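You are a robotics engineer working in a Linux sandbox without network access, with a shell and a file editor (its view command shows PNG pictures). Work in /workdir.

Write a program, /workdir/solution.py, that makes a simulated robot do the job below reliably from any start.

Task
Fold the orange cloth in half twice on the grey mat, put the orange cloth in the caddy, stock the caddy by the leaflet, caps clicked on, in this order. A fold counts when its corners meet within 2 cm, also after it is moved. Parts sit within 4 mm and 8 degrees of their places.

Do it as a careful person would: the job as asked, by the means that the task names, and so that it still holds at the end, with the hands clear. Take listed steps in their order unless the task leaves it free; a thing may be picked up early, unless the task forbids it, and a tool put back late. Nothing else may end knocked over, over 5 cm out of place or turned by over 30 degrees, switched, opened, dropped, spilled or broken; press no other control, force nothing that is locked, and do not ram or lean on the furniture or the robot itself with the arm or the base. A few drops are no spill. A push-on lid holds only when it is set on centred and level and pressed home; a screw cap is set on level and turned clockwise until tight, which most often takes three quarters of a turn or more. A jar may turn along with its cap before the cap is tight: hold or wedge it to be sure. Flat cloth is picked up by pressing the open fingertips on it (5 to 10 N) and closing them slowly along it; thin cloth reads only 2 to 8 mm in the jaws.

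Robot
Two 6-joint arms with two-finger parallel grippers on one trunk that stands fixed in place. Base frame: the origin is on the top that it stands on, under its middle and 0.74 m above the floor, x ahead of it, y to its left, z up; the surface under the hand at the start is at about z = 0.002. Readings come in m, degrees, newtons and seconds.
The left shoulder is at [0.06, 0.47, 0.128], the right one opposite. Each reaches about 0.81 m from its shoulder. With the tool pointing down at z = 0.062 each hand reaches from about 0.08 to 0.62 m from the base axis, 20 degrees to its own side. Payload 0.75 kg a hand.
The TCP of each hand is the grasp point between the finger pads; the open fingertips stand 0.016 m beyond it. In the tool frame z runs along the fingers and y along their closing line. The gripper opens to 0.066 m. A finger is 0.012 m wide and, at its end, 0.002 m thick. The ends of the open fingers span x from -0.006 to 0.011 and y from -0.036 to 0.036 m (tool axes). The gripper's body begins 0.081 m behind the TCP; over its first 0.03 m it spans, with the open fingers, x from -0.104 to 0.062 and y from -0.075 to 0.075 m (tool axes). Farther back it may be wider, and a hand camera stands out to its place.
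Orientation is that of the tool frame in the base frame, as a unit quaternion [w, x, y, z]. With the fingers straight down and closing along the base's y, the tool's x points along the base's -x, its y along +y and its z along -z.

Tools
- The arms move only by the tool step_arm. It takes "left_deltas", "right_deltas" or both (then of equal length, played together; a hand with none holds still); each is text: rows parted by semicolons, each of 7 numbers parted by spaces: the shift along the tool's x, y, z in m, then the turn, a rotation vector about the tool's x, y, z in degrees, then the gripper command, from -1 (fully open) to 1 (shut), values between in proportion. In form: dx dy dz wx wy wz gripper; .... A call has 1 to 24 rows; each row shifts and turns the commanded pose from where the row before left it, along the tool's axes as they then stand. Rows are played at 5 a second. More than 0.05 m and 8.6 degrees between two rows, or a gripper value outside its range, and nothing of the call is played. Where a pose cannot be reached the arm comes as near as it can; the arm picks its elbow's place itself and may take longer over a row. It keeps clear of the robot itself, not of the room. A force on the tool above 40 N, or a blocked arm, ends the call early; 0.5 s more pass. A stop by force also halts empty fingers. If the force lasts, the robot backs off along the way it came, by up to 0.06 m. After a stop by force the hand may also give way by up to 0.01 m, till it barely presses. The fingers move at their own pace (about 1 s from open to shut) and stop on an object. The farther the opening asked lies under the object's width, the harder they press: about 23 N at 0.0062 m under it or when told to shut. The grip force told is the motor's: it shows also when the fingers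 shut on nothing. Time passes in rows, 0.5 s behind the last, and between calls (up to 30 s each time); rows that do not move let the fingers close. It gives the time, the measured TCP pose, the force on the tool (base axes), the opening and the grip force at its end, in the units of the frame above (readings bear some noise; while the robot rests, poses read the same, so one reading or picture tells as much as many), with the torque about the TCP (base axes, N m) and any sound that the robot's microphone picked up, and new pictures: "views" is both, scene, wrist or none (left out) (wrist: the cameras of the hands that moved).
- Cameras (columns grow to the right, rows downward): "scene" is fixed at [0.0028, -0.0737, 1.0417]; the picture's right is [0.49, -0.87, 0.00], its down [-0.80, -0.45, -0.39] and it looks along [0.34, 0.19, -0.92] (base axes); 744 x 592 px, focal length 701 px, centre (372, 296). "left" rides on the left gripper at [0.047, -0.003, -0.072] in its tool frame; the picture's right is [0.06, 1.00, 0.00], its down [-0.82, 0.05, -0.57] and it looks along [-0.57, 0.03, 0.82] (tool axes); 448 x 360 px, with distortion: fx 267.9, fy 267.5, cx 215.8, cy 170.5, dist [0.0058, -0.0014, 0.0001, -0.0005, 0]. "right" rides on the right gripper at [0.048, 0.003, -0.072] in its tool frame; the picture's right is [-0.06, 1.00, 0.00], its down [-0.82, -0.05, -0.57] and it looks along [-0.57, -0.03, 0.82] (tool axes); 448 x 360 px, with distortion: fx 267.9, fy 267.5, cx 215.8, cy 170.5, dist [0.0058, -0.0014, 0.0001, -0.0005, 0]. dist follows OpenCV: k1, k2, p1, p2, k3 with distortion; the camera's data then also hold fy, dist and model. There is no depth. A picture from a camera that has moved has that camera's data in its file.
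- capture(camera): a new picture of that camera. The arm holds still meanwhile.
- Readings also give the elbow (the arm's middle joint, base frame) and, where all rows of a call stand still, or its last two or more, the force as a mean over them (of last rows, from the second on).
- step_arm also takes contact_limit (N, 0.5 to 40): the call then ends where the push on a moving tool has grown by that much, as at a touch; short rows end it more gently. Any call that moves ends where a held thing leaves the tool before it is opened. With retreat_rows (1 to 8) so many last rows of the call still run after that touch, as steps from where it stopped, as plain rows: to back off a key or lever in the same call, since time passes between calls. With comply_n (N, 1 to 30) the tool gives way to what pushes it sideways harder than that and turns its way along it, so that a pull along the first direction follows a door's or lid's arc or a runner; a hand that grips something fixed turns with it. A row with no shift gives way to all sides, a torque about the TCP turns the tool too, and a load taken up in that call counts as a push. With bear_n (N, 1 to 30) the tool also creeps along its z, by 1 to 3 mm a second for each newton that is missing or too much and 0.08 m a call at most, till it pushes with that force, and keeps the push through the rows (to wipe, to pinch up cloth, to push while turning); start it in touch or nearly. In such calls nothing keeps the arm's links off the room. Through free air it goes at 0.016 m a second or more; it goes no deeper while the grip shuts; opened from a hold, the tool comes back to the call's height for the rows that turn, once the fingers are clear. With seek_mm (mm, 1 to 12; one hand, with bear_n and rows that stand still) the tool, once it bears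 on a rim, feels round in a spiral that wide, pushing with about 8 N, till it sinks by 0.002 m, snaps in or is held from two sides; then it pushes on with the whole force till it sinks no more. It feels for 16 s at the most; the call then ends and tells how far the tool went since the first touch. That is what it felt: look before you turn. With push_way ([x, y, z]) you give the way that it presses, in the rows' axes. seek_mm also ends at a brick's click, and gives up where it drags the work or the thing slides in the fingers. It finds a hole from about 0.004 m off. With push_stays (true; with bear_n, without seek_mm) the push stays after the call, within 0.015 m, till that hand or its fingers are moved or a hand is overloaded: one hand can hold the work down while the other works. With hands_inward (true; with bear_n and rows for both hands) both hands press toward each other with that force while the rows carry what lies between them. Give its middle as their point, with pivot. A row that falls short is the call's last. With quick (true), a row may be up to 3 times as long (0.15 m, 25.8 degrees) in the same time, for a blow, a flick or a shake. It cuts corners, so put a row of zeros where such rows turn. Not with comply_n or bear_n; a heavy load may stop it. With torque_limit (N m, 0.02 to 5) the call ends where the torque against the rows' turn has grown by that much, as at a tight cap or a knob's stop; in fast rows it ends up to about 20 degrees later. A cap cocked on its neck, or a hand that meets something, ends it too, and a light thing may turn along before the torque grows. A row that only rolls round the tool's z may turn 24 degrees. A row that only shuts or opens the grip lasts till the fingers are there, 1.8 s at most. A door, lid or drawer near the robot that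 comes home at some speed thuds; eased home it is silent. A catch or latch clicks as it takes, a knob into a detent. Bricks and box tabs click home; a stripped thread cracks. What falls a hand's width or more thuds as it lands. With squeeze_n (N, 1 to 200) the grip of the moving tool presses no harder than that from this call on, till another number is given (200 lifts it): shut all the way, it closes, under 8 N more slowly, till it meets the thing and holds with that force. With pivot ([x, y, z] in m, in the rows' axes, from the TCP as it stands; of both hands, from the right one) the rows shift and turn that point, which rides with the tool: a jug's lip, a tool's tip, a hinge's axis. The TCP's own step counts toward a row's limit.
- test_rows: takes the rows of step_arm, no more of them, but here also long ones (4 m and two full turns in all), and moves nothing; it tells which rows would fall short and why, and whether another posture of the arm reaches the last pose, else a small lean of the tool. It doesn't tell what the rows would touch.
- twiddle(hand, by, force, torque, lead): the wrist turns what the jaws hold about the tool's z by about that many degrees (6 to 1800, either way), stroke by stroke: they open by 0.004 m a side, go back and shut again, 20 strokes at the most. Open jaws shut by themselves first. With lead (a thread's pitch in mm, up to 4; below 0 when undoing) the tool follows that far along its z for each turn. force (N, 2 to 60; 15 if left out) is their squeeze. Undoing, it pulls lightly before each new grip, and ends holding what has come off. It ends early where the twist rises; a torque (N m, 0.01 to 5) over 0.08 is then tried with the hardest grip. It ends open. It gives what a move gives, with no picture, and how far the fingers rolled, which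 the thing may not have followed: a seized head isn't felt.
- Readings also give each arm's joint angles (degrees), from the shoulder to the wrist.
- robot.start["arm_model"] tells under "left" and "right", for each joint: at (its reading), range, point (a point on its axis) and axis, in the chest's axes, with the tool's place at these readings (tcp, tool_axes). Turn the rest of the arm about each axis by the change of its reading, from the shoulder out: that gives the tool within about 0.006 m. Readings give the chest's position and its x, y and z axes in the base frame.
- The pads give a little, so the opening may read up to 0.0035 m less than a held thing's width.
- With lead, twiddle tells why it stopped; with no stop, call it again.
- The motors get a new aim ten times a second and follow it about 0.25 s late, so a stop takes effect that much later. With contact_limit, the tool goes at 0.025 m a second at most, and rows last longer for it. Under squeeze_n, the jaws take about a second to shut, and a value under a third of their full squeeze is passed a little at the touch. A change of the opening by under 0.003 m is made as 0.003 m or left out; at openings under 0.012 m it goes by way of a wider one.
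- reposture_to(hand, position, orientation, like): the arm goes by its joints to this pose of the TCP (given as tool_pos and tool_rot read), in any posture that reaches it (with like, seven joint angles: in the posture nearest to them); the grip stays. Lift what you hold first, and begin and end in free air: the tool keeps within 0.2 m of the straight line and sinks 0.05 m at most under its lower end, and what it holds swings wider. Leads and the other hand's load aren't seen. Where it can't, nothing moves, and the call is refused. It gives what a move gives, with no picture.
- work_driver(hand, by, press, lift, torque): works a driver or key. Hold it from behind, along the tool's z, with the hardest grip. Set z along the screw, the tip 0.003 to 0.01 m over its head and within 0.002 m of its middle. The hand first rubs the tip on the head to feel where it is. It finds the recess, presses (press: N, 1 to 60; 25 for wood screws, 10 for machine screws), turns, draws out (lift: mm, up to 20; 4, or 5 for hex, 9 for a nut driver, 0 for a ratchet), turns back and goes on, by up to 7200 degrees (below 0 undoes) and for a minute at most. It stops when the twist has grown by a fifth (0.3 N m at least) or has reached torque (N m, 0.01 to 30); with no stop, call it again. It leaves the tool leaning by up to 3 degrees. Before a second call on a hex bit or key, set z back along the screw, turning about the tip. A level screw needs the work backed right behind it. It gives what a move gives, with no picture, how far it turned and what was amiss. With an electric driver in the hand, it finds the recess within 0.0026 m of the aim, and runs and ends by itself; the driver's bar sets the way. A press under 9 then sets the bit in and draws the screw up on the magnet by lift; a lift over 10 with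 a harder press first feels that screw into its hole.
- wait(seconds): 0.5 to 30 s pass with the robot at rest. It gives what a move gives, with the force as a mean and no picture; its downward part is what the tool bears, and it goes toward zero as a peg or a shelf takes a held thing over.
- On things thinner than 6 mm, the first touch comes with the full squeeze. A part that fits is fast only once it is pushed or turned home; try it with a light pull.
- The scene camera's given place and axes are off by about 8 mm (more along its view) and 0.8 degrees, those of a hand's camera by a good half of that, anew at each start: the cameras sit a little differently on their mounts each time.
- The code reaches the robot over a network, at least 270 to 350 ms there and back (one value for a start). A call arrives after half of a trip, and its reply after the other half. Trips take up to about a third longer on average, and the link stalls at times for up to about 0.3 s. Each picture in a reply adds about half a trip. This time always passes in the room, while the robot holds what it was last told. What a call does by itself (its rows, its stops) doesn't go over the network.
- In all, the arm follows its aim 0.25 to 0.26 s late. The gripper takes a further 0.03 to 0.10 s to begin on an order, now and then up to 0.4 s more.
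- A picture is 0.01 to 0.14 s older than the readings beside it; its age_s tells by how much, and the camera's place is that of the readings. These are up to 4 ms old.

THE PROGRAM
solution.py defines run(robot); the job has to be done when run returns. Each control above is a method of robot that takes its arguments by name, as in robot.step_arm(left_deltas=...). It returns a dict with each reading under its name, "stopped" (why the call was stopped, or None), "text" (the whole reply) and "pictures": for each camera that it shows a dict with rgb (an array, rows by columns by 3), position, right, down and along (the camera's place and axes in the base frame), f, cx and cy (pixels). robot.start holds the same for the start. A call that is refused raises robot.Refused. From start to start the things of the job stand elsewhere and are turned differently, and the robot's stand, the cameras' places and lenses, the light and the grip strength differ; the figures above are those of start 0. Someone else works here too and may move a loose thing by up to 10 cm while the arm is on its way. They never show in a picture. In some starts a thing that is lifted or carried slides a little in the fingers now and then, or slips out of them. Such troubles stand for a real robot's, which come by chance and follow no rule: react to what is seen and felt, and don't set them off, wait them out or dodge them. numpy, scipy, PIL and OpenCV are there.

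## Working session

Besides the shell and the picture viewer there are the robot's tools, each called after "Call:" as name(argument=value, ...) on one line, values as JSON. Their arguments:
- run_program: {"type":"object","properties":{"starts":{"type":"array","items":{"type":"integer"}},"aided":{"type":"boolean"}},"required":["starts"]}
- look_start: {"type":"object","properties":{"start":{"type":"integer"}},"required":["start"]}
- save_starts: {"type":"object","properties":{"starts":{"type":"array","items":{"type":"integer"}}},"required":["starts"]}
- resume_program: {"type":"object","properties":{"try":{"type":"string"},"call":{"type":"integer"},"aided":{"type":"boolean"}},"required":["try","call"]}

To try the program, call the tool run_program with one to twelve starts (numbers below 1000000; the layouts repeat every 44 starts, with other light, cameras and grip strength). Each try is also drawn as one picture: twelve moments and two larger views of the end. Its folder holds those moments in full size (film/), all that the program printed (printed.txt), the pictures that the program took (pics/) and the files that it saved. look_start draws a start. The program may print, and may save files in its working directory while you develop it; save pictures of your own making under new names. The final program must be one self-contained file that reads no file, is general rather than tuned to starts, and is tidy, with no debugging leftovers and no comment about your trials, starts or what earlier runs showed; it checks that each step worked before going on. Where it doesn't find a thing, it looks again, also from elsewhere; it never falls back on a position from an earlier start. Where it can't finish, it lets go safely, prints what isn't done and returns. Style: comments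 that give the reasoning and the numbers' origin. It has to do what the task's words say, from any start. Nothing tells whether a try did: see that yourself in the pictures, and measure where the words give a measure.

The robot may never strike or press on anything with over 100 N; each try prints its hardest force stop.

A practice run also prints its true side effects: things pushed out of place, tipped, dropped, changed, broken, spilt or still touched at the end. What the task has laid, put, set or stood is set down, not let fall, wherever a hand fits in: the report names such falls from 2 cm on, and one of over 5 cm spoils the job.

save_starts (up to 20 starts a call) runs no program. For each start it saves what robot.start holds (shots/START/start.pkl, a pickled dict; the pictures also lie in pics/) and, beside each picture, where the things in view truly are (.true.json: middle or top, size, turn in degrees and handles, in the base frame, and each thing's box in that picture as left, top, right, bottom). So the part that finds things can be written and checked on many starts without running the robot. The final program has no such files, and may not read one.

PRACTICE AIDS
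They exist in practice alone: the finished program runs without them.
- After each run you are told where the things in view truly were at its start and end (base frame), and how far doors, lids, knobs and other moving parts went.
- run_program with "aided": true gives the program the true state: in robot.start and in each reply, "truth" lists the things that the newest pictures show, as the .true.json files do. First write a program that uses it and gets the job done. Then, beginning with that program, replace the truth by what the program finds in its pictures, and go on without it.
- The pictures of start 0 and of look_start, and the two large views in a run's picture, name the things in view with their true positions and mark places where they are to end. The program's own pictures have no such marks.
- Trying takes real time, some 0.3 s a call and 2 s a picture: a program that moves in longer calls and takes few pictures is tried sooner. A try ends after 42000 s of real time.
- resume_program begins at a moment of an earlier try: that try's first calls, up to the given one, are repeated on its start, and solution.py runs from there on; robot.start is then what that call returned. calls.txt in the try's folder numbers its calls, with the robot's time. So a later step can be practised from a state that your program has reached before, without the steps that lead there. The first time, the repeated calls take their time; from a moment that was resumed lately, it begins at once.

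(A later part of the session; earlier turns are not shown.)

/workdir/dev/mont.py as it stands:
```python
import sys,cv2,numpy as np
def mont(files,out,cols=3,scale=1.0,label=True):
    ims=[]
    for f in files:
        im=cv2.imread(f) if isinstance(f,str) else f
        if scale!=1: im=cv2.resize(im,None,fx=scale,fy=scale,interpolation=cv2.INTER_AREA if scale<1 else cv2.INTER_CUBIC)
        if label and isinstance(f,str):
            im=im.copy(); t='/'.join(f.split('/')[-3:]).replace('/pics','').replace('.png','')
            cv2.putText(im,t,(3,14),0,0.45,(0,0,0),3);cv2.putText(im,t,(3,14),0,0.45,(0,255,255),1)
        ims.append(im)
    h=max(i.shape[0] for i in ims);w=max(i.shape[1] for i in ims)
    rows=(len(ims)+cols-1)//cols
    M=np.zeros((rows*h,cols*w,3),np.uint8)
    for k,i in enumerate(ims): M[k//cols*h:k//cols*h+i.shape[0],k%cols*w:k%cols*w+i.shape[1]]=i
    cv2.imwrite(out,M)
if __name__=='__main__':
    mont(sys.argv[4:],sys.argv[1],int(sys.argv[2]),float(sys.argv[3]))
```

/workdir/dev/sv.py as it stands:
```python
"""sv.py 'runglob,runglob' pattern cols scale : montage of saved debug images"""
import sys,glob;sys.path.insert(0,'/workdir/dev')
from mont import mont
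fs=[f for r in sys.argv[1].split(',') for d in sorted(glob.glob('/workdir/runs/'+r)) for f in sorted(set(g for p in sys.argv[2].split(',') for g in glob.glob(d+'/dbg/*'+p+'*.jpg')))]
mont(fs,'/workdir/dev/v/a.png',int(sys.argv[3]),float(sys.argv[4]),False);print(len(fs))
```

Call:
run_program(starts=[0,1,2,3,4,5,6,7], aided=true)

```text
start 0: the program ran to its end; ended at 248 s after 78 calls; force stops 0; side effects: none; picture: runs/019_start0/film.png
truly, at the start (base frame, m): orange cloth middle [0.381, -0.173, 0.019], its own corners [[0.276, -0.209, 0.003], [0.348, -0.218, 0.003], [0.462, -0.253, 0.005], [0.412, -0.032, 0.004]], 42% lying open; grey mat top [0.375, -0.195, 0.002], turned -90.0 degrees; caddy top [0.446, 0.15, 0.004], turned -90.0 degrees; white spray bottle middle [0.246, 0.084, 0.048], turned -31.0 degrees; red air blower middle [0.496, 0.309, 0.059], turned -15.0 degrees; yellow swab tube middle [0.184, 0.092, 0.039], turned -4.0 degrees; green putty pot middle [0.306, 0.296, 0.022], turned 154.0 degrees; blue bottle cap middle [0.372, 0.416, 0.015], turned -125.0 degrees; black tube cap middle [0.277, 0.429, 0.009], turned 158.0 degrees; green pot lid middle [0.203, 0.375, 0.008], turned 68.0 degrees; teal cleaning caddy middle [0.415, 0.15, 0.017], turned -90.0 degrees; leaflet middle [0.644, 0.235, 0.133], turned -90.0 degrees
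truly, at the end (base frame, m): orange cloth middle [0.359, -0.13, 0.005], its own corners [[0.24, 0.013, 0.003], [0.244, -0.253, 0.003], [0.471, -0.274, 0.003], [0.483, 0.001, 0.004]], 88% lying open; grey mat top [0.375, -0.195, 0.002], turned -90.0 degrees; caddy top [0.446, 0.15, 0.004], turned -90.0 degrees; white spray bottle middle [0.246, 0.084, 0.048], turned -31.0 degrees; red air blower middle [0.496, 0.309, 0.059], turned -15.0 degrees; yellow swab tube middle [0.184, 0.092, 0.039], turned -4.0 degrees; green putty pot middle [0.306, 0.296, 0.022], turned 154.0 degrees; blue bottle cap middle [0.372, 0.416, 0.015], turned -125.0 degrees; black tube cap middle [0.277, 0.429, 0.009], turned 158.0 degrees; green pot lid middle [0.203, 0.375, 0.008], turned 68.0 degrees; teal cleaning caddy middle [0.415, 0.15, 0.017], turned -90.0 degrees; leaflet middle [0.644, 0.235, 0.133], turned -90.0 degrees; red data lead middle [0.233, -0.503, 0.002]

start 1: the program ran to its end; ended at 369 s after 123 calls; force stops 0; side effects: none; picture: runs/019_start1/film.png
truly, at the start (base frame, m): orange cloth middle [0.406, -0.093, 0.021], its own corners [[0.305, -0.051, 0.013], [0.358, -0.102, 0.003], [0.484, -0.205, 0.005], [0.478, 0.008, 0.005]], 36% lying open; caddy top [0.422, 0.25, 0.005], turned 178.0 degrees; white spray bottle middle [0.216, 0.284, 0.048], turned -82.0 degrees; red air blower middle [0.239, 0.215, 0.059], turned -22.0 degrees; yellow swab tube middle [0.275, 0.441, 0.039], turned 132.0 degrees; green putty pot middle [0.213, 0.407, 0.022], turned -35.0 degrees; blue bottle cap middle [0.427, 0.448, 0.015], turned 16.0 degrees; black tube cap middle [0.36, 0.459, 0.009], turned 120.0 degrees; green pot lid middle [0.258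, 0.507, 0.008], turned -57.0 degrees; blue data plug middle [0.403, -0.445, 0.004], turned 90.0 degrees; yellow data plug middle [0.354, -0.445, 0.004], turned 90.0 degrees; blue data plug middle [0.451, -0.445, 0.004], turned 90.0 degrees; yellow data plug middle [0.306, -0.445, 0.004], turned 90.0 degrees; blue data lead middle [0.427, -0.353, 0.002]; yellow data lead middle [0.33, -0.353, 0.002]; disk test rig middle [0.325, -0.66, 0.056], turned -90.0 degrees
truly, at the end (base frame, m): orange cloth middle [0.459, 0.223, 0.022], its own corners [[0.352, 0.318, 0.025], [0.359, 0.316, 0.026], [0.466, 0.126, 0.007], [0.435, 0.145, 0.003]], 36% lying open; grey mat top [0.375, -0.045, 0.002], turned -90.0 degrees; caddy top [0.422, 0.25, 0.005], turned 178.0 degrees; white spray bottle middle [0.216, 0.284, 0.048], turned -82.0 degrees; red air blower middle [0.239, 0.215, 0.059], turned -22.0 degrees; yellow swab tube middle [0.275, 0.441, 0.039], turned 132.0 degrees; green putty pot middle [0.213, 0.407, 0.022], turned -35.0 degrees; blue bottle cap middle [0.427, 0.448, 0.015], turned 16.0 degrees; black tube cap middle [0.36, 0.459, 0.009], turned 120.0 degrees; green pot lid middle [0.258, 0.507, 0.008], turned -57.0 degrees; teal cleaning caddy middle [0.423, 0.281, 0.018], turned 178.0 degrees; red data plug middle [0.257, -0.445, 0.004], turned 90.0 degrees; yellow data plug middle [0.306, -0.445, 0.004], turned 90.0 degrees; yellow data plug middle [0.354, -0.445, 0.004], turned 90.0 degrees; red data lead middle [0.233, -0.353, 0.002]; yellow data lead middle [0.33, -0.353, 0.002]

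start 2: the program ran to its end; ended at 268 s after 82 calls; force stops 0; side effects: none; picture: runs/019_start2/film.png
truly, at the start (base frame, m): orange cloth middle [0.379, -0.15, 0.021], its own corners [[0.29, -0.101, 0.022], [0.33, -0.17, 0.003], [0.401, -0.257, 0.003], [0.48, -0.06, 0.021]], 28% lying open; grey mat top [0.375, -0.145, 0.002], turned -90.0 degrees; caddy top [0.424, 0.152, 0.005], turned -180.0 degrees; white spray bottle middle [0.282, 0.415, 0.048], turned -4.0 degrees; red air blower middle [0.268, 0.318, 0.059], turned -8.0 degrees; yellow swab tube middle [0.219, 0.145, 0.039], turned -26.0 degrees; green putty pot middle [0.115, 0.179, 0.022], turned -58.0 degrees; blue bottle cap middle [0.449, 0.357, 0.015], turned -175.0 degrees; black tube cap middle [0.487, 0.46, 0.009], turned 41.0 degrees; green pot lid middle [0.197, 0.28, 0.008], turned 8.0 degrees; teal cleaning caddy middle [0.424, 0.183, 0.018], turned -180.0 degrees; leaflet middle [0.643, 0.285, 0.133], turned -90.0 degrees
truly, at the end (base frame, m): orange cloth middle [0.427, -0.06, 0.01], its own corners [[0.326, 0.061, 0.034], [0.51, 0.052, 0.003], [0.53, -0.14, 0.024], [0.291, -0.187, 0.003]], 72% lying open; grey mat top [0.375, -0.145, 0.002], turned -90.0 degrees; caddy top [0.423, 0.164, 0.005], turned -175.0 degrees; white spray bottle middle [0.282, 0.415, 0.048], turned -4.0 degrees; red air blower middle [0.268, 0.318, 0.059], turned -8.0 degrees; yellow swab tube middle [0.219, 0.145, 0.039], turned -26.0 degrees; green putty pot middle [0.115, 0.179, 0.022], turned -58.0 degrees; blue bottle cap middle [0.449, 0.357, 0.015], turned -175.0 degrees; black tube cap middle [0.487, 0.46, 0.009], turned 41.0 degrees; green pot lid middle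 [0.197, 0.28, 0.008], turned 8.0 degrees; teal cleaning caddy middle [0.42, 0.195, 0.018], turned -175.0 degrees; leaflet middle [0.643, 0.285, 0.133], turned -90.0 degrees; yellow data lead middle [0.33, -0.453, 0.002]; red data lead middle [0.233, -0.453, 0.002]; blue data lead middle [0.427, -0.453, 0.002]
Traceback (most recent call last):
  File "solution.py", line 1374, in dev_run
    try: main(Rec(robot))
         ~~~~^^^^^^^^^^^^
  File "solution.py", line 1387, in main
    sh=flatten(arms,room);sh=fold1(arms,room,sh)
  File "<string>", line 82, in flatten
  File "<string>", line 63, in spread
<run_path>.Trouble: no pair

start 3: the program ran to its end; ended at 238 s after 79 calls; force stops 0; side effects: none; picture: runs/019_start3/film.png
truly, at the start (base frame, m): orange cloth middle [0.403, -0.126, 0.019], its own corners [[0.294, -0.099, 0.003], [0.356, -0.157, 0.003], [0.468, -0.224, 0.005], [0.468, -0.012, 0.004]], 37% lying open; grey mat top [0.375, -0.145, 0.002], turned -90.0 degrees; caddy top [0.446, 0.2, 0.004], turned -90.0 degrees; white spray bottle middle [0.4, 0.433, 0.048], turned 146.0 degrees; red air blower middle [0.142, 0.165, 0.059], turned -32.0 degrees; yellow swab tube middle [0.227, 0.153, 0.039], turned -153.0 degrees; green putty pot middle [0.025, 0.302, 0.022], turned -145.0 degrees; blue bottle cap middle [0.314, 0.337, 0.015], turned 52.0 degrees; black tube cap middle [0.206, 0.402, 0.009], turned -45.0 degrees; green pot lid middle [0.246, 0.295, 0.008], turned -62.0 degrees; teal cleaning caddy middle [0.415, 0.2, 0.017], turned -90.0 degrees; leaflet middle [0.644, 0.285, 0.133], turned -90.0 degrees
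truly, at the end (base frame, m): orange cloth middle [0.366, -0.101, 0.005], its own corners [[0.251, 0.043, 0.003], [0.251, -0.23, 0.003], [0.481, -0.246, 0.003], [0.489, 0.029, 0.004]], 88% lying open; grey mat top [0.375, -0.145, 0.002], turned -90.0 degrees; caddy top [0.446, 0.2, 0.004], turned -90.0 degrees; white spray bottle middle [0.4, 0.433, 0.048], turned 146.0 degrees; red air blower middle [0.142, 0.165, 0.059], turned -32.0 degrees; yellow swab tube middle [0.227, 0.153, 0.039], turned -153.0 degrees; green putty pot middle [0.025, 0.302, 0.022], turned -145.0 degrees; blue bottle cap middle [0.314, 0.337, 0.015], turned 52.0 degrees; black tube cap middle [0.206, 0.402, 0.009], turned -45.0 degrees; green pot lid middle [0.246, 0.295, 0.008], turned -62.0 degrees; teal cleaning caddy middle [0.415, 0.2, 0.017], turned -90.0 degrees; leaflet middle [0.644, 0.285, 0.133], turned -90.0 degrees; red data lead middle [0.233, -0.453, 0.002]

start 4: the program ran to its end; ended at 479 s after 159 calls; force stops 0; side effects: none; picture: runs/019_start4/film.png
truly, at the start (base frame, m): orange cloth middle [0.421, -0.167, 0.018], its own corners [[0.313, -0.2, 0.003], [0.39, -0.211, 0.003], [0.505, -0.234, 0.003], [0.436, -0.023, 0.004]], 40% lying open; grey mat top [0.375, -0.145, 0.002], turned -90.0 degrees; caddy top [0.446, 0.2, 0.004], turned -90.0 degrees; white spray bottle middle [0.431, 0.341, 0.048], turned -5.0 degrees; red air blower middle [0.281, 0.462, 0.059], turned -89.0 degrees; yellow swab tube middle [0.182, 0.332, 0.039], turned 141.0 degrees; green putty pot middle [0.23, 0.213, 0.022], turned 122.0 degrees; blue bottle cap middle [0.486, 0.443, 0.015], turned 138.0 degrees; black tube cap middle [0.367, 0.422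, 0.009], turned -102.0 degrees; green pot lid middle [0.192, 0.132, 0.008], turned 8.0 degrees; teal cleaning caddy middle [0.415, 0.2, 0.017], turned -90.0 degrees; leaflet middle [0.644, 0.285, 0.133], turned -90.0 degrees
truly, at the end (base frame, m): orange cloth middle [0.356, -0.118, 0.009], its own corners [[0.317, -0.1, 0.013], [0.253, -0.173, 0.009], [0.246, -0.201, 0.012], [0.392, -0.035, 0.003]], 38% lying open; grey mat top [0.375, -0.145, 0.002], turned -90.0 degrees; caddy top [0.446, 0.2, 0.004], turned -90.0 degrees; white spray bottle middle [0.431, 0.341, 0.048], turned -5.0 degrees; red air blower middle [0.281, 0.462, 0.059], turned -89.0 degrees; yellow swab tube middle [0.182, 0.332, 0.039], turned 141.0 degrees; green putty pot middle [0.23, 0.213, 0.022], turned 122.0 degrees; blue bottle cap middle [0.486, 0.443, 0.015], turned 138.0 degrees; black tube cap middle [0.367, 0.422, 0.009], turned -102.0 degrees; green pot lid middle [0.192, 0.132, 0.008], turned 8.0 degrees; teal cleaning caddy middle [0.415, 0.2, 0.017], turned -90.0 degrees; leaflet middle [0.635, 0.36, 0.153], turned -101.0 degrees; red data lead middle [0.233, -0.453, 0.002]; yellow data lead middle [0.33, -0.453, 0.002]

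start 5: the program ran to its end; ended at 330 s after 113 calls; force stops 0; side effects: none; picture: runs/019_start5/film.png
truly, at the start (base frame, m): orange cloth middle [0.409, -0.186, 0.019], its own corners [[0.304, -0.223, 0.003], [0.385, -0.245, 0.003], [0.477, -0.261, 0.003], [0.405, -0.045, 0.004]], 36% lying open; grey mat top [0.375, -0.195, 0.002], turned -90.0 degrees; caddy top [0.446, 0.15, 0.004], turned -90.0 degrees; white spray bottle middle [0.244, 0.242, 0.048], turned 36.0 degrees; red air blower middle [0.126, 0.255, 0.059], turned 9.0 degrees; yellow swab tube middle [0.368, 0.372, 0.039], turned 106.0 degrees; green putty pot middle [0.124, -0.021, 0.022], turned -134.0 degrees; blue bottle cap middle [0.388, 0.309, 0.015], turned 91.0 degrees; black tube cap middle [0.239, 0.339, 0.009], turned 135.0 degrees; green pot lid middle [0.335, 0.313, 0.008], turned 176.0 degrees; teal cleaning caddy middle [0.415, 0.15, 0.017], turned -90.0 degrees; leaflet middle [0.644, 0.235, 0.133], turned -90.0 degrees
truly, at the end (base frame, m): orange cloth middle [0.476, 0.091, 0.022], its own corners [[0.385, 0.207, 0.016], [0.418, 0.191, 0.018], [0.437, 0.048, 0.012], [0.423, 0.072, 0.03]], 27% lying open; grey mat top [0.375, -0.195, 0.002], turned -90.0 degrees; caddy top [0.448, 0.159, 0.004], turned -87.0 degrees; white spray bottle middle [0.244, 0.242, 0.048], turned 36.0 degrees; red air blower middle [0.126, 0.255, 0.059], turned 9.0 degrees; yellow swab tube middle [0.368, 0.372, 0.039], turned 106.0 degrees; green putty pot middle [0.124, -0.021, 0.022], turned -134.0 degrees; blue bottle cap middle [0.388, 0.309, 0.015], turned 91.0 degrees; black tube cap middle [0.239, 0.339, 0.009], turned 135.0 degrees; green pot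 lid middle [0.335, 0.313, 0.008], turned 176.0 degrees; teal cleaning caddy middle [0.417, 0.158, 0.017], turned -87.0 degrees; red data lead middle [0.233, -0.503, 0.002]; yellow data lead middle [0.33, -0.503, 0.002]; leaflet middle [0.644, 0.235, 0.133], turned -90.0 degrees; red data plug middle [0.257, -0.595, 0.004], turned 90.0 degrees; yellow data plug middle [0.306, -0.595, 0.004], turned 90.0 degrees

start 6: the program ran to its end; ended at 409 s after 135 calls; force stops 0; side effects: none; picture: runs/019_start6/film.png
truly, at the start (base frame, m): orange cloth middle [0.42, -0.181, 0.022], its own corners [[0.317, -0.161, 0.005], [0.371, -0.217, 0.003], [0.516, -0.263, 0.003], [0.473, -0.078, 0.012]], 29% lying open; grey mat top [0.375, -0.145, 0.002], turned -90.0 degrees; caddy top [0.446, 0.2, 0.004], turned -90.0 degrees; white spray bottle middle [0.336, 0.458, 0.048], turned -20.0 degrees; red air blower middle [0.099, 0.003, 0.059], turned 16.0 degrees; yellow swab tube middle [0.244, 0.17, 0.039], turned -6.0 degrees; green putty pot middle [0.26, 0.397, 0.022], turned -80.0 degrees; blue bottle cap middle [0.395, 0.348, 0.015], turned -147.0 degrees; black tube cap middle [0.32, 0.375, 0.009], turned 156.0 degrees; green pot lid middle [0.157, 0.254, 0.008], turned 107.0 degrees; teal cleaning caddy middle [0.415, 0.2, 0.017], turned -90.0 degrees; leaflet middle [0.644, 0.285, 0.133], turned -90.0 degrees
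truly, at the end (base frame, m): orange cloth middle [0.337, -0.118, 0.011], its own corners [[0.468, 0.008, 0.011], [0.263, -0.071, 0.003], [0.334, -0.287, 0.009], [0.297, -0.121, 0.003]], 39% lying open; grey mat top [0.375, -0.145, 0.002], turned -90.0 degrees; caddy top [0.446, 0.2, 0.004], turned -90.0 degrees; white spray bottle middle [0.336, 0.458, 0.048], turned -20.0 degrees; red air blower middle [0.099, 0.003, 0.059], turned 16.0 degrees; yellow swab tube middle [0.244, 0.17, 0.039], turned -6.0 degrees; green putty pot middle [0.26, 0.397, 0.022], turned -80.0 degrees; blue bottle cap middle [0.395, 0.348, 0.015], turned -147.0 degrees; black tube cap middle [0.32, 0.375, 0.009], turned 156.0 degrees; green pot lid middle [0.157, 0.254, 0.008], turned 107.0 degrees; teal cleaning caddy middle [0.415, 0.2, 0.017], turned -90.0 degrees; leaflet middle [0.644, 0.285, 0.133], turned -90.0 degrees; red data lead middle [0.233, -0.453, 0.002]

start 7: the program ran to its end; ended at 223 s after 69 calls; force stops 0; side effects: screen cloth is still touched; picture: runs/019_start7/film.png
truly, at the start (base frame, m): orange cloth middle [0.429, -0.137, 0.02], its own corners [[0.321, -0.098, 0.007], [0.382, -0.161, 0.003], [0.505, -0.222, 0.003], [0.495, -0.025, 0.004]], 34% lying open; grey mat top [0.375, -0.195, 0.002], turned -90.0 degrees; caddy top [0.446, 0.15, 0.004], turned -90.0 degrees; white spray bottle middle [0.321, 0.346, 0.048], turned 127.0 degrees; red air blower middle [0.127, 0.036, 0.059], turned -154.0 degrees; yellow swab tube middle [0.129, 0.275, 0.039], turned 77.0 degrees; green putty pot middle [0.221, 0.163, 0.022], turned 175.0 degrees; blue bottle cap middle [0.509, 0.346, 0.015], turned 110.0 degrees; black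 tube cap middle [0.422, 0.383, 0.009], turned -136.0 degrees; green pot lid middle [0.205, 0.223, 0.008], turned -173.0 degrees; teal cleaning caddy middle [0.415, 0.15, 0.017], turned -90.0 degrees; leaflet middle [0.644, 0.235, 0.133], turned -90.0 degrees
truly, at the end (base frame, m): orange cloth middle [0.21, -0.143, 0.164], its own corners [[0.208, -0.24, 0.257], [0.218, -0.178, 0.045], [0.189, -0.029, 0.028], [0.207, -0.033, 0.263]], 10% lying open; grey mat top [0.375, -0.195, 0.002], turned -90.0 degrees; caddy top [0.446, 0.15, 0.004], turned -90.0 degrees; red air blower middle [0.127, 0.036, 0.059], turned -154.0 degrees; yellow swab tube middle [0.129, 0.275, 0.039], turned 77.0 degrees; green putty pot middle [0.221, 0.163, 0.022], turned 175.0 degrees; blue bottle cap middle [0.509, 0.346, 0.015], turned 110.0 degrees; black tube cap middle [0.422, 0.383, 0.009], turned -136.0 degrees; green pot lid middle [0.205, 0.223, 0.008], turned -173.0 degrees; teal cleaning caddy middle [0.415, 0.15, 0.017], turned -90.0 degrees; red data lead middle [0.233, -0.503, 0.002]; yellow data lead middle [0.33, -0.503, 0.002]; blue data lead middle [0.427, -0.503, 0.002]
Traceback (most recent call last):
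  File "solution.py", line 1374, in dev_run
    try: main(Rec(robot))
         ~~~~^^^^^^^^^^^^
  File "solution.py", line 1387, in main
    sh=flatten(arms,room);sh=fold1(arms,room,sh)
  File "<string>", line 82, in flatten
  File "<string>", line 69, in spread
  File "<string>", line 41, in lay
  File "solution.py", line 720, in move_all
    return self.play({side: t + t[-1:] * rest for side, t in tracks.items()}, look, **options)
           ~~~~~~~~~^^^^^^^^^^^^^^^^^^^^^^^^^^^^^^^^^^^^^^^^^^^^^^^^^^^^^^^^^^^^^^^^^^^^^^^^^^
  File "solution.py", line 682, in play
    self.reply = self.robot.step_arm(**rows, views="wrist" if look and last else "none", **options)
                 ~~~~~~~~~~~~~~~~~~~^^^^^^^^^^^^^^^^^^^^^^^^^^^^^^^^^^^^^^^^^^^^^^^^^^^^^^^^^^^^^^^
  File "solution.py", line 1345, in f
    r = getattr(s.r, name)(**k); d = dict(r); d['_call'] = (name, k); LOG.append((TAG[0], d)); return r
Refused: row 1 steps farther than a row can; nothing moved
```

```bash
cd /workdir; for s in 0 1 2 3 4 5 6 7; do echo "== $s"; grep -E "^(cloth|##|sheet|pinch)|stopped|reach" runs/019_start$s/dbg.txt | sed -E 's/^cloth \[\[.*\]\]/  T/' | cut -c1-130 | tr '\n' '|' | sed 's/|##/\n##/g' | cut -c1-260; echo; done; python dev/sv.py '019_start[0-7]' S_ 8 0.38
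```

```text
== 0
## heap|  T 0.42 0.055 sides [223  73 119 227] diag [191 197]|sheet area 0.434 unseen 0 sides [124 152 262 244] gaps [10, 8, 56, 3]
## pair 102 [ 0.4116 -0.0301  0.    ] [ 0.4623 -0.253   0.    ] 1.0|pinch v0 8s (0.0027, 8.6) (0.0027, 9.8)|pinch v1 4s (0.002, 23.5) (0.002, 23.5)
## laid|  T 0.9 0.024 sides [254 256 255 270] diag [384 348]|sheet area 0.941 unseen 0 sides [280 263 276 255] gaps [0, 1, 14, 1]
## tug|  T 1.0 0.009 sides [276 266 261 274] diag [391 370]|sheet area 1.018 unseen 0 sides [280 278 280 280] gaps [4, 1, 8, 3]|pinch v2 8s (0.0048, 2.4) (0.0048, 2.2)|pinch v0 8s (0.0088, 8.2) (0.0088, 7.3)| 72  230 l n6 [0.3579 0.0018 0.0288] e [ -1.8   1.2 
## MISS [0.002, 0.0]
## strip|  T 0.88 0.022 sides [243 266 228 275] diag [368 349]|sheet area 0.909 unseen 0 sides [283 251 278 247] gaps [5, 3, 7, 6]|

== 1
## heap|  T 0.36 0.073 sides [183  74 163 213] diag [236 163]|sheet area 0.374 unseen 0 sides [193 166 110 213] gaps [10, 9, 21, 13]
## pair 122 [0.4808 0.0059 0.    ] [ 0.4847 -0.2104  0.    ] 1.0|pinch v1 5s (0.0022, 20.8) (0.0022, 20.8)|pinch v2 5s (0.0022, 33.0) (0.0022, 33.0)
## laid|  T 0.9 0.027 sides [254 268 237 271] diag [374 354]|sheet area 0.939 unseen 0 sides [281 262 276 263] gaps [1, 2, 10, 6]
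## tug|  T 0.98 0.01 sides [275 265 274 276] diag [392 379]|sheet area 1.006 unseen 0 sides [285 278 271 277] gaps [3, 0, 2, 6]|pinch v0 4s (0.002, 33.0) (0.002, 33.0)|pinch v1 5s (0.0023, 20.1) (0.0023, 20.1)
## strip|  T 0.51 0.016 sides [ 11 274  13 277] diag [281 271]|sheet area 0.530 unseen 0 sides [276 144 288 145] gaps [2, 3, 9, 2]|pinch v2 7s (0.002, 32.2) (0.002, 32.2)|pinch v0 8s (0.0022, 6.7) (0.002, 20.1)
## packet|  T 0.32 0.051 sides [108   8 164  61] diag [166 105]|sheet area 0.327 unseen 0 sides [133 142 211 171] gaps [2, 1, 20, 2]|pinch v1 6s (0.0036, 20.1) (0.0036, 20.1)
## hang|  T 0.11 0.268 sides [0.231 0.006 0.23  0.031] {}
## hang|  T 0.13 0.268 sides [0.236 0.007 0.237 0.04 ] {}
## low|  T 0.18 0.172 sides [0.184 0.007 0.18  0.043] {}
## low|  T 0.35 0.057 sides [0.188 0.007 0.216 0.037] {}
## tray|  T 0.36 0.052 sides [193   7 219  37] diag [224 189]|

== 2
## heap|  T 0.28 0.059 sides [194  82 112 213] diag [192 187]|sheet area 0.291 unseen 0 sides [159 167 107  87] gaps [0, 0, 0, 6]
## pair 161 [ 0.285  -0.1047  0.    ] [ 0.3955 -0.2579  0.    ] -1.0|pinch v2 8s (0.0025, 12.5) (0.0023, 20.4)|pinch v0 8s (0.0042, 3.7) (0.0024, 19.8)
## laid|  T 0.39 0.048 sides [199 241 239 192] diag [278  58]|sheet area 0.402 unseen 0 sides [196 287 242  26] gaps [1, 111, 2, 10]
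## pair 246 [ 0.3185 -0.0775  0.    ] [ 0.5117 -0.2455  0.    ] -1.0|pinch v1 4s (0.002, 33.0) (0.002, 33.0)|pinch v2 8s (0.0046, 7.8) (0.0028, 20.3)
## laid|  T 0.72 0.042 sides [252 187 194 244] diag [287 324]|sheet area 0.787 unseen 0 sides [243 229 291 225] gaps [0, 9, 23, 10]|

== 3
## heap|  T 0.37 0.057 sides [195  85 131 212] diag [214 183]|sheet area 0.386 unseen 0 sides [130 204 212 143] gaps [3, 9, 2, 20]
## pair 108 [ 0.4712 -0.0144  0.    ] [ 0.4711 -0.2296  0.    ] 1.0|pinch v0 4s (0.002, 32.9) (0.002, 32.9)|pinch v1 5s (0.0025, 20.3) (0.0025, 20.3)
## laid|  T 0.91 0.023 sides [256 261 245 271] diag [381 348]|sheet area 0.927 unseen 0 sides [279 259 274 254] gaps [0, 1, 11, 4]
## tug|  T 1.0 0.01 sides [276 268 260 272] diag [391 370]|sheet area 1.013 unseen 0 sides [278 278 279 279] gaps [2, 0, 9, 3]|pinch v2 3s (0.0014, 33.0) (0.0014, 33.0)|pinch v0 8s (0.0028, 4.4) (0.002, 21.2)
## MISS [0.0014, 0.002]
## strip|  T 0.88 0.029 sides [238 273 231 275] diag [369 352]|sheet area 0.891 unseen 0 sides [281 245 277 247] gaps [1, 3, 6, 6]|

== 4
## heap| 27   93 r n12 [ 0.3574 -0.1696  0.2278] e [14.6 -3.3 -2.7  2.1 -1.1 13.4] F [7.3, 8.1, 2.4] op 0.066 0.0  ['right hand out of rea|  T 0.4 0.059 sides [216  78 117 222] diag [195 194]|sheet area 0.415 unseen 0 sides [161 164 243 202] gaps [29, 6, 36, 2
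## pair 115 [ 0.3258 -0.1979  0.    ] [ 0.5193 -0.2312  0.    ] -1.0|pinch v1 4s (0.0, 19.7) (0.0, 19.7)|pinch v2 4s (0.0014, 33.0) (0.0014, 33.0)| 40  126 l n6 [ 0.3396 -0.1922  0.0296] e [ -7.1  -0.3 -13.7   0.9   1.   -0.2] F [1.9, -6.6, 0.4] op 0.0 19.8  [
## MISS [0.0, 0.0014]
## laid|  T 0.39 0.057 sides [217  76  91 220] diag [167 193]|sheet area 0.404 unseen 0 sides [180 183 242 160] gaps [44, 5, 39, 1]
## pair 118 [ 0.4473 -0.02    0.    ] [ 0.3279 -0.2027  0.    ] -1.0|pinch v0 8s (0.0037, 5.5) (0.002, 20.2)|pinch v1 4s (0.0037, 27.4) (0.0037, 27.4)
## laid| 68  208 r n12 [ 0.3385 -0.169   0.2297] e [ 5.7 -2.  -0.9  0.5 -0.7  5.4] F [6.8, 8.6, 2.4] op 0.066 0.2  ['right hand out of rea|  T 0.68 0.027 sides [248 177 152 231] diag [295 261]|sheet area 0.706 unseen 0 sides [212 263 217 235] gaps [1, 5, 7, 12
## pair 95 [ 0.2722 -0.0192  0.    ] [ 0.3269 -0.2197  0.    ] -1.0|pinch v2 8s (0.0, 0.9) (0.0, 0.2)|pinch v0 3s (0.002, 33.6) (0.002, 33.6)
## MISS [0.0, 0.002]
## laid|  T 0.67 0.036 sides [253 170 158 231] diag [287 273]|sheet area 0.698 unseen 0 sides [216 262 214 231] gaps [2, 3, 5, 19]
## pair 97 [ 0.2726 -0.0285  0.    ] [ 0.3264 -0.2254  0.    ] -1.0|pinch v1 5s (0.0024, 20.5) (0.0024, 20.5)|pinch v2 8s (0.0031, 4.1) (0.0024, 19.8)
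## laid|  T 0.77 0.032 sides [254 217 208 241] diag [302 345]|sheet area 0.803 unseen 0 sides [225 263 287 234] gaps [8, 7, 37, 15]
## pair 103 [0.2888 0.0127 0.    ] [ 0.5417 -0.0034  0.    ] 1.0|pinch v0 8s (0.0034, 4.2) (0.0024, 20.4)|pinch v1 4s (0.002, 19.7) (0.002, 19.7)
## laid|  T 0.55 0.03 sides [199  87 222 264] diag [185 285]|sheet area 0.590 unseen 0 sides [235 207 165 252] gaps [1, 2, 12, 1]|pinch v2 8s (0.0024, 11.2) (0.002, 20.2)|pinch v0 4s (0.002, 32.7) (0.002, 32.7)
## strip|  T 0.38 0.031 sides [100  97  29 221] diag [123 196]|sheet area 0.401 unseen 0 sides [201 140 252 145] gaps [2, 24, 17, 1]|

== 5
## heap|  T 0.36 0.056 sides [205  84  93 228] diag [177 201]|sheet area 0.374 unseen 0 sides [201  95 219 208] gaps [1, 5, 10, 27]
## pair 138 [ 0.4081 -0.0497  0.    ] [ 0.3072 -0.2278  0.    ] -1.0|pinch v2 4s (0.002, 31.0) (0.002, 31.0)|pinch v0 3s (0.0017, 30.6) (0.0017, 30.6)
## laid|  T 0.96 0.023 sides [255 259 268 275] diag [375 371]|sheet area 0.992 unseen 0 sides [273 282 278 275] gaps [2, 3, 5, 10]|pinch v1 4s (0.0022, 19.2) (0.0022, 19.2)|pinch v2 4s (0.0022, 30.6) (0.0022, 30.6)
## strip|  T 0.51 0.023 sides [278  24 271  22] diag [292 257]|sheet area 0.534 unseen 0 sides [276 147 299 139] gaps [2, 18, 9, 2]|pinch v0 8s (0.0048, 4.0) (0.0028, 19.8)|pinch v1 5s (0.002, 18.6) (0.002, 18.6)
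## packet|  T 0.27 0.026 sides [24 29 27 24] diag [16 15]|sheet area 0.288 unseen 0 sides [143 155 143 157] gaps [1, 8, 4, 10]|pinch v2 8s (0.0022, 5.4) (0.0017, 19.1)
## hang|  T 0.11 0.255 sides [0.238 0.032 0.245 0.026] {}
## hang|  T 0.13 0.258 sides [0.23  0.025 0.263 0.038] {}
## low|  T 0.18 0.155 sides [0.131 0.041 0.159 0.034] {}
## low|  T 0.27 0.053 sides [0.145 0.037 0.146 0.034] {}
## tray|  T 0.27 0.053 sides [141  37 144  33] diag [167 120]|

== 6
## heap|  T 0.29 0.065 sides [177  78 152 190] diag [224 173]|sheet area 0.302 unseen 0 sides [141 184 119 146] gaps [7, 0, 9, 11]
## pair 107 [ 0.3151 -0.1666  0.    ] [ 0.5125 -0.2687  0.    ] -1.0|pinch v0 4s (0.0023, 24.6) (0.0023, 24.6)|pinch v1 4s (0.0023, 24.8) (0.0023, 24.8)
## laid|  T 0.42 0.036 sides [195 251 248 193] diag [272  72]|sheet area 0.436 unseen 0 sides [197 159 129  90] gaps [9, 11, 3, 26]
## pair 172 [0.5167 0.0398 0.    ] [ 0.2875 -0.0987  0.    ] -1.0|pinch v2 4s (0.0016, 25.2) (0.0016, 25.2)|pinch v0 4s (0.0023, 24.7) (0.0023, 24.7)
## MISS [0.0012, 0.0023]
## laid|  T 0.41 0.038 sides [198 245 232 194] diag [287  58]|sheet area 0.426 unseen 0 sides [216 187 146  81] gaps [1, 25, 4, 29]
## pair 156 [0.5148 0.0572 0.    ] [ 0.3006 -0.1061  0.    ] -1.0|pinch v1 4s (0.0012, 20.7) (0.0012, 20.7)|pinch v2 8s (0.0031, 3.6) (0.002, 24.8)
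## MISS [0.0012, 0.002]
## laid|  T 0.4 0.036 sides [198 241 223 194] diag [291  50]|sheet area 0.417 unseen 0 sides [221 177 150  81] gaps [1, 22, 4, 33]
## pair 158 [0.5116 0.0617 0.    ] [ 0.3095 -0.1112  0.    ] -1.0|pinch v0 4s (0.0008, 25.0) (0.0008, 25.0)|pinch v1 4s (0.0074, 19.6) (0.0074, 19.6)
## MISS [0.0004, 0.002]
## laid|  T 0.39 0.038 sides [198 234 209 186] diag [294  43]|sheet area 0.411 unseen 0 sides [298 204 131 137] gaps [13, 1, 31, 25]
## pair 154 [0.5079 0.068  0.    ] [ 0.3115 -0.1236  0.    ] -1.0|pinch v2 3s (0.0, 24.0) (0.0, 24.0)|pinch v0 8s (0.0066, 12.5) (0.0027, 25.5)
## MISS [0.0, 0.0027]
## laid|  T 0.38 0.041 sides [201 223 181 175] diag [302  25]|sheet area 0.413 unseen 0 sides [301 191 130 144] gaps [0, 5, 21, 12]|pinch v1 4s (0.002, 25.0) (0.002, 25.0)|pinch v2 8s (0.0047, 5.0) (0.0031, 24.4)
## strip|  T 0.39 0.034 sides [214 220 227 170] diag [324  60]|sheet area 0.399 unseen 0 sides [175 105 177 137] gaps [33, 29, 17, 1]|

== 7
## heap|  T 0.34 0.061 sides [189  88 137 197] diag [222 177]|sheet area 0.354 unseen 0 sides [164 196 128 148] gaps [11, 6, 11, 7]
## pair 140 [ 0.4986 -0.0306  0.    ] [ 0.4561 -0.2149  0.    ] 1.0|pinch v1 5s (0.0023, 20.0) (0.0023, 20.0)|pinch v2 8s (0.0034, 5.0) (0.0023, 20.0)
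## laid|  T 0.62 0.034 sides [257 182  62 255] diag [178 312]|sheet area 0.660 unseen 0 sides [265 285 229 158] gaps [30, 0, 22, 6]
## pair 150 [0.5184 0.0013 0.    ] [ 0.3004 -0.1311  0.    ] -1.0|pinch v0 4s (0.0027, 32.8) (0.0027, 32.8)|pinch v1 5s (0.0023, 20.4) (0.0023, 20.4)|

38
```

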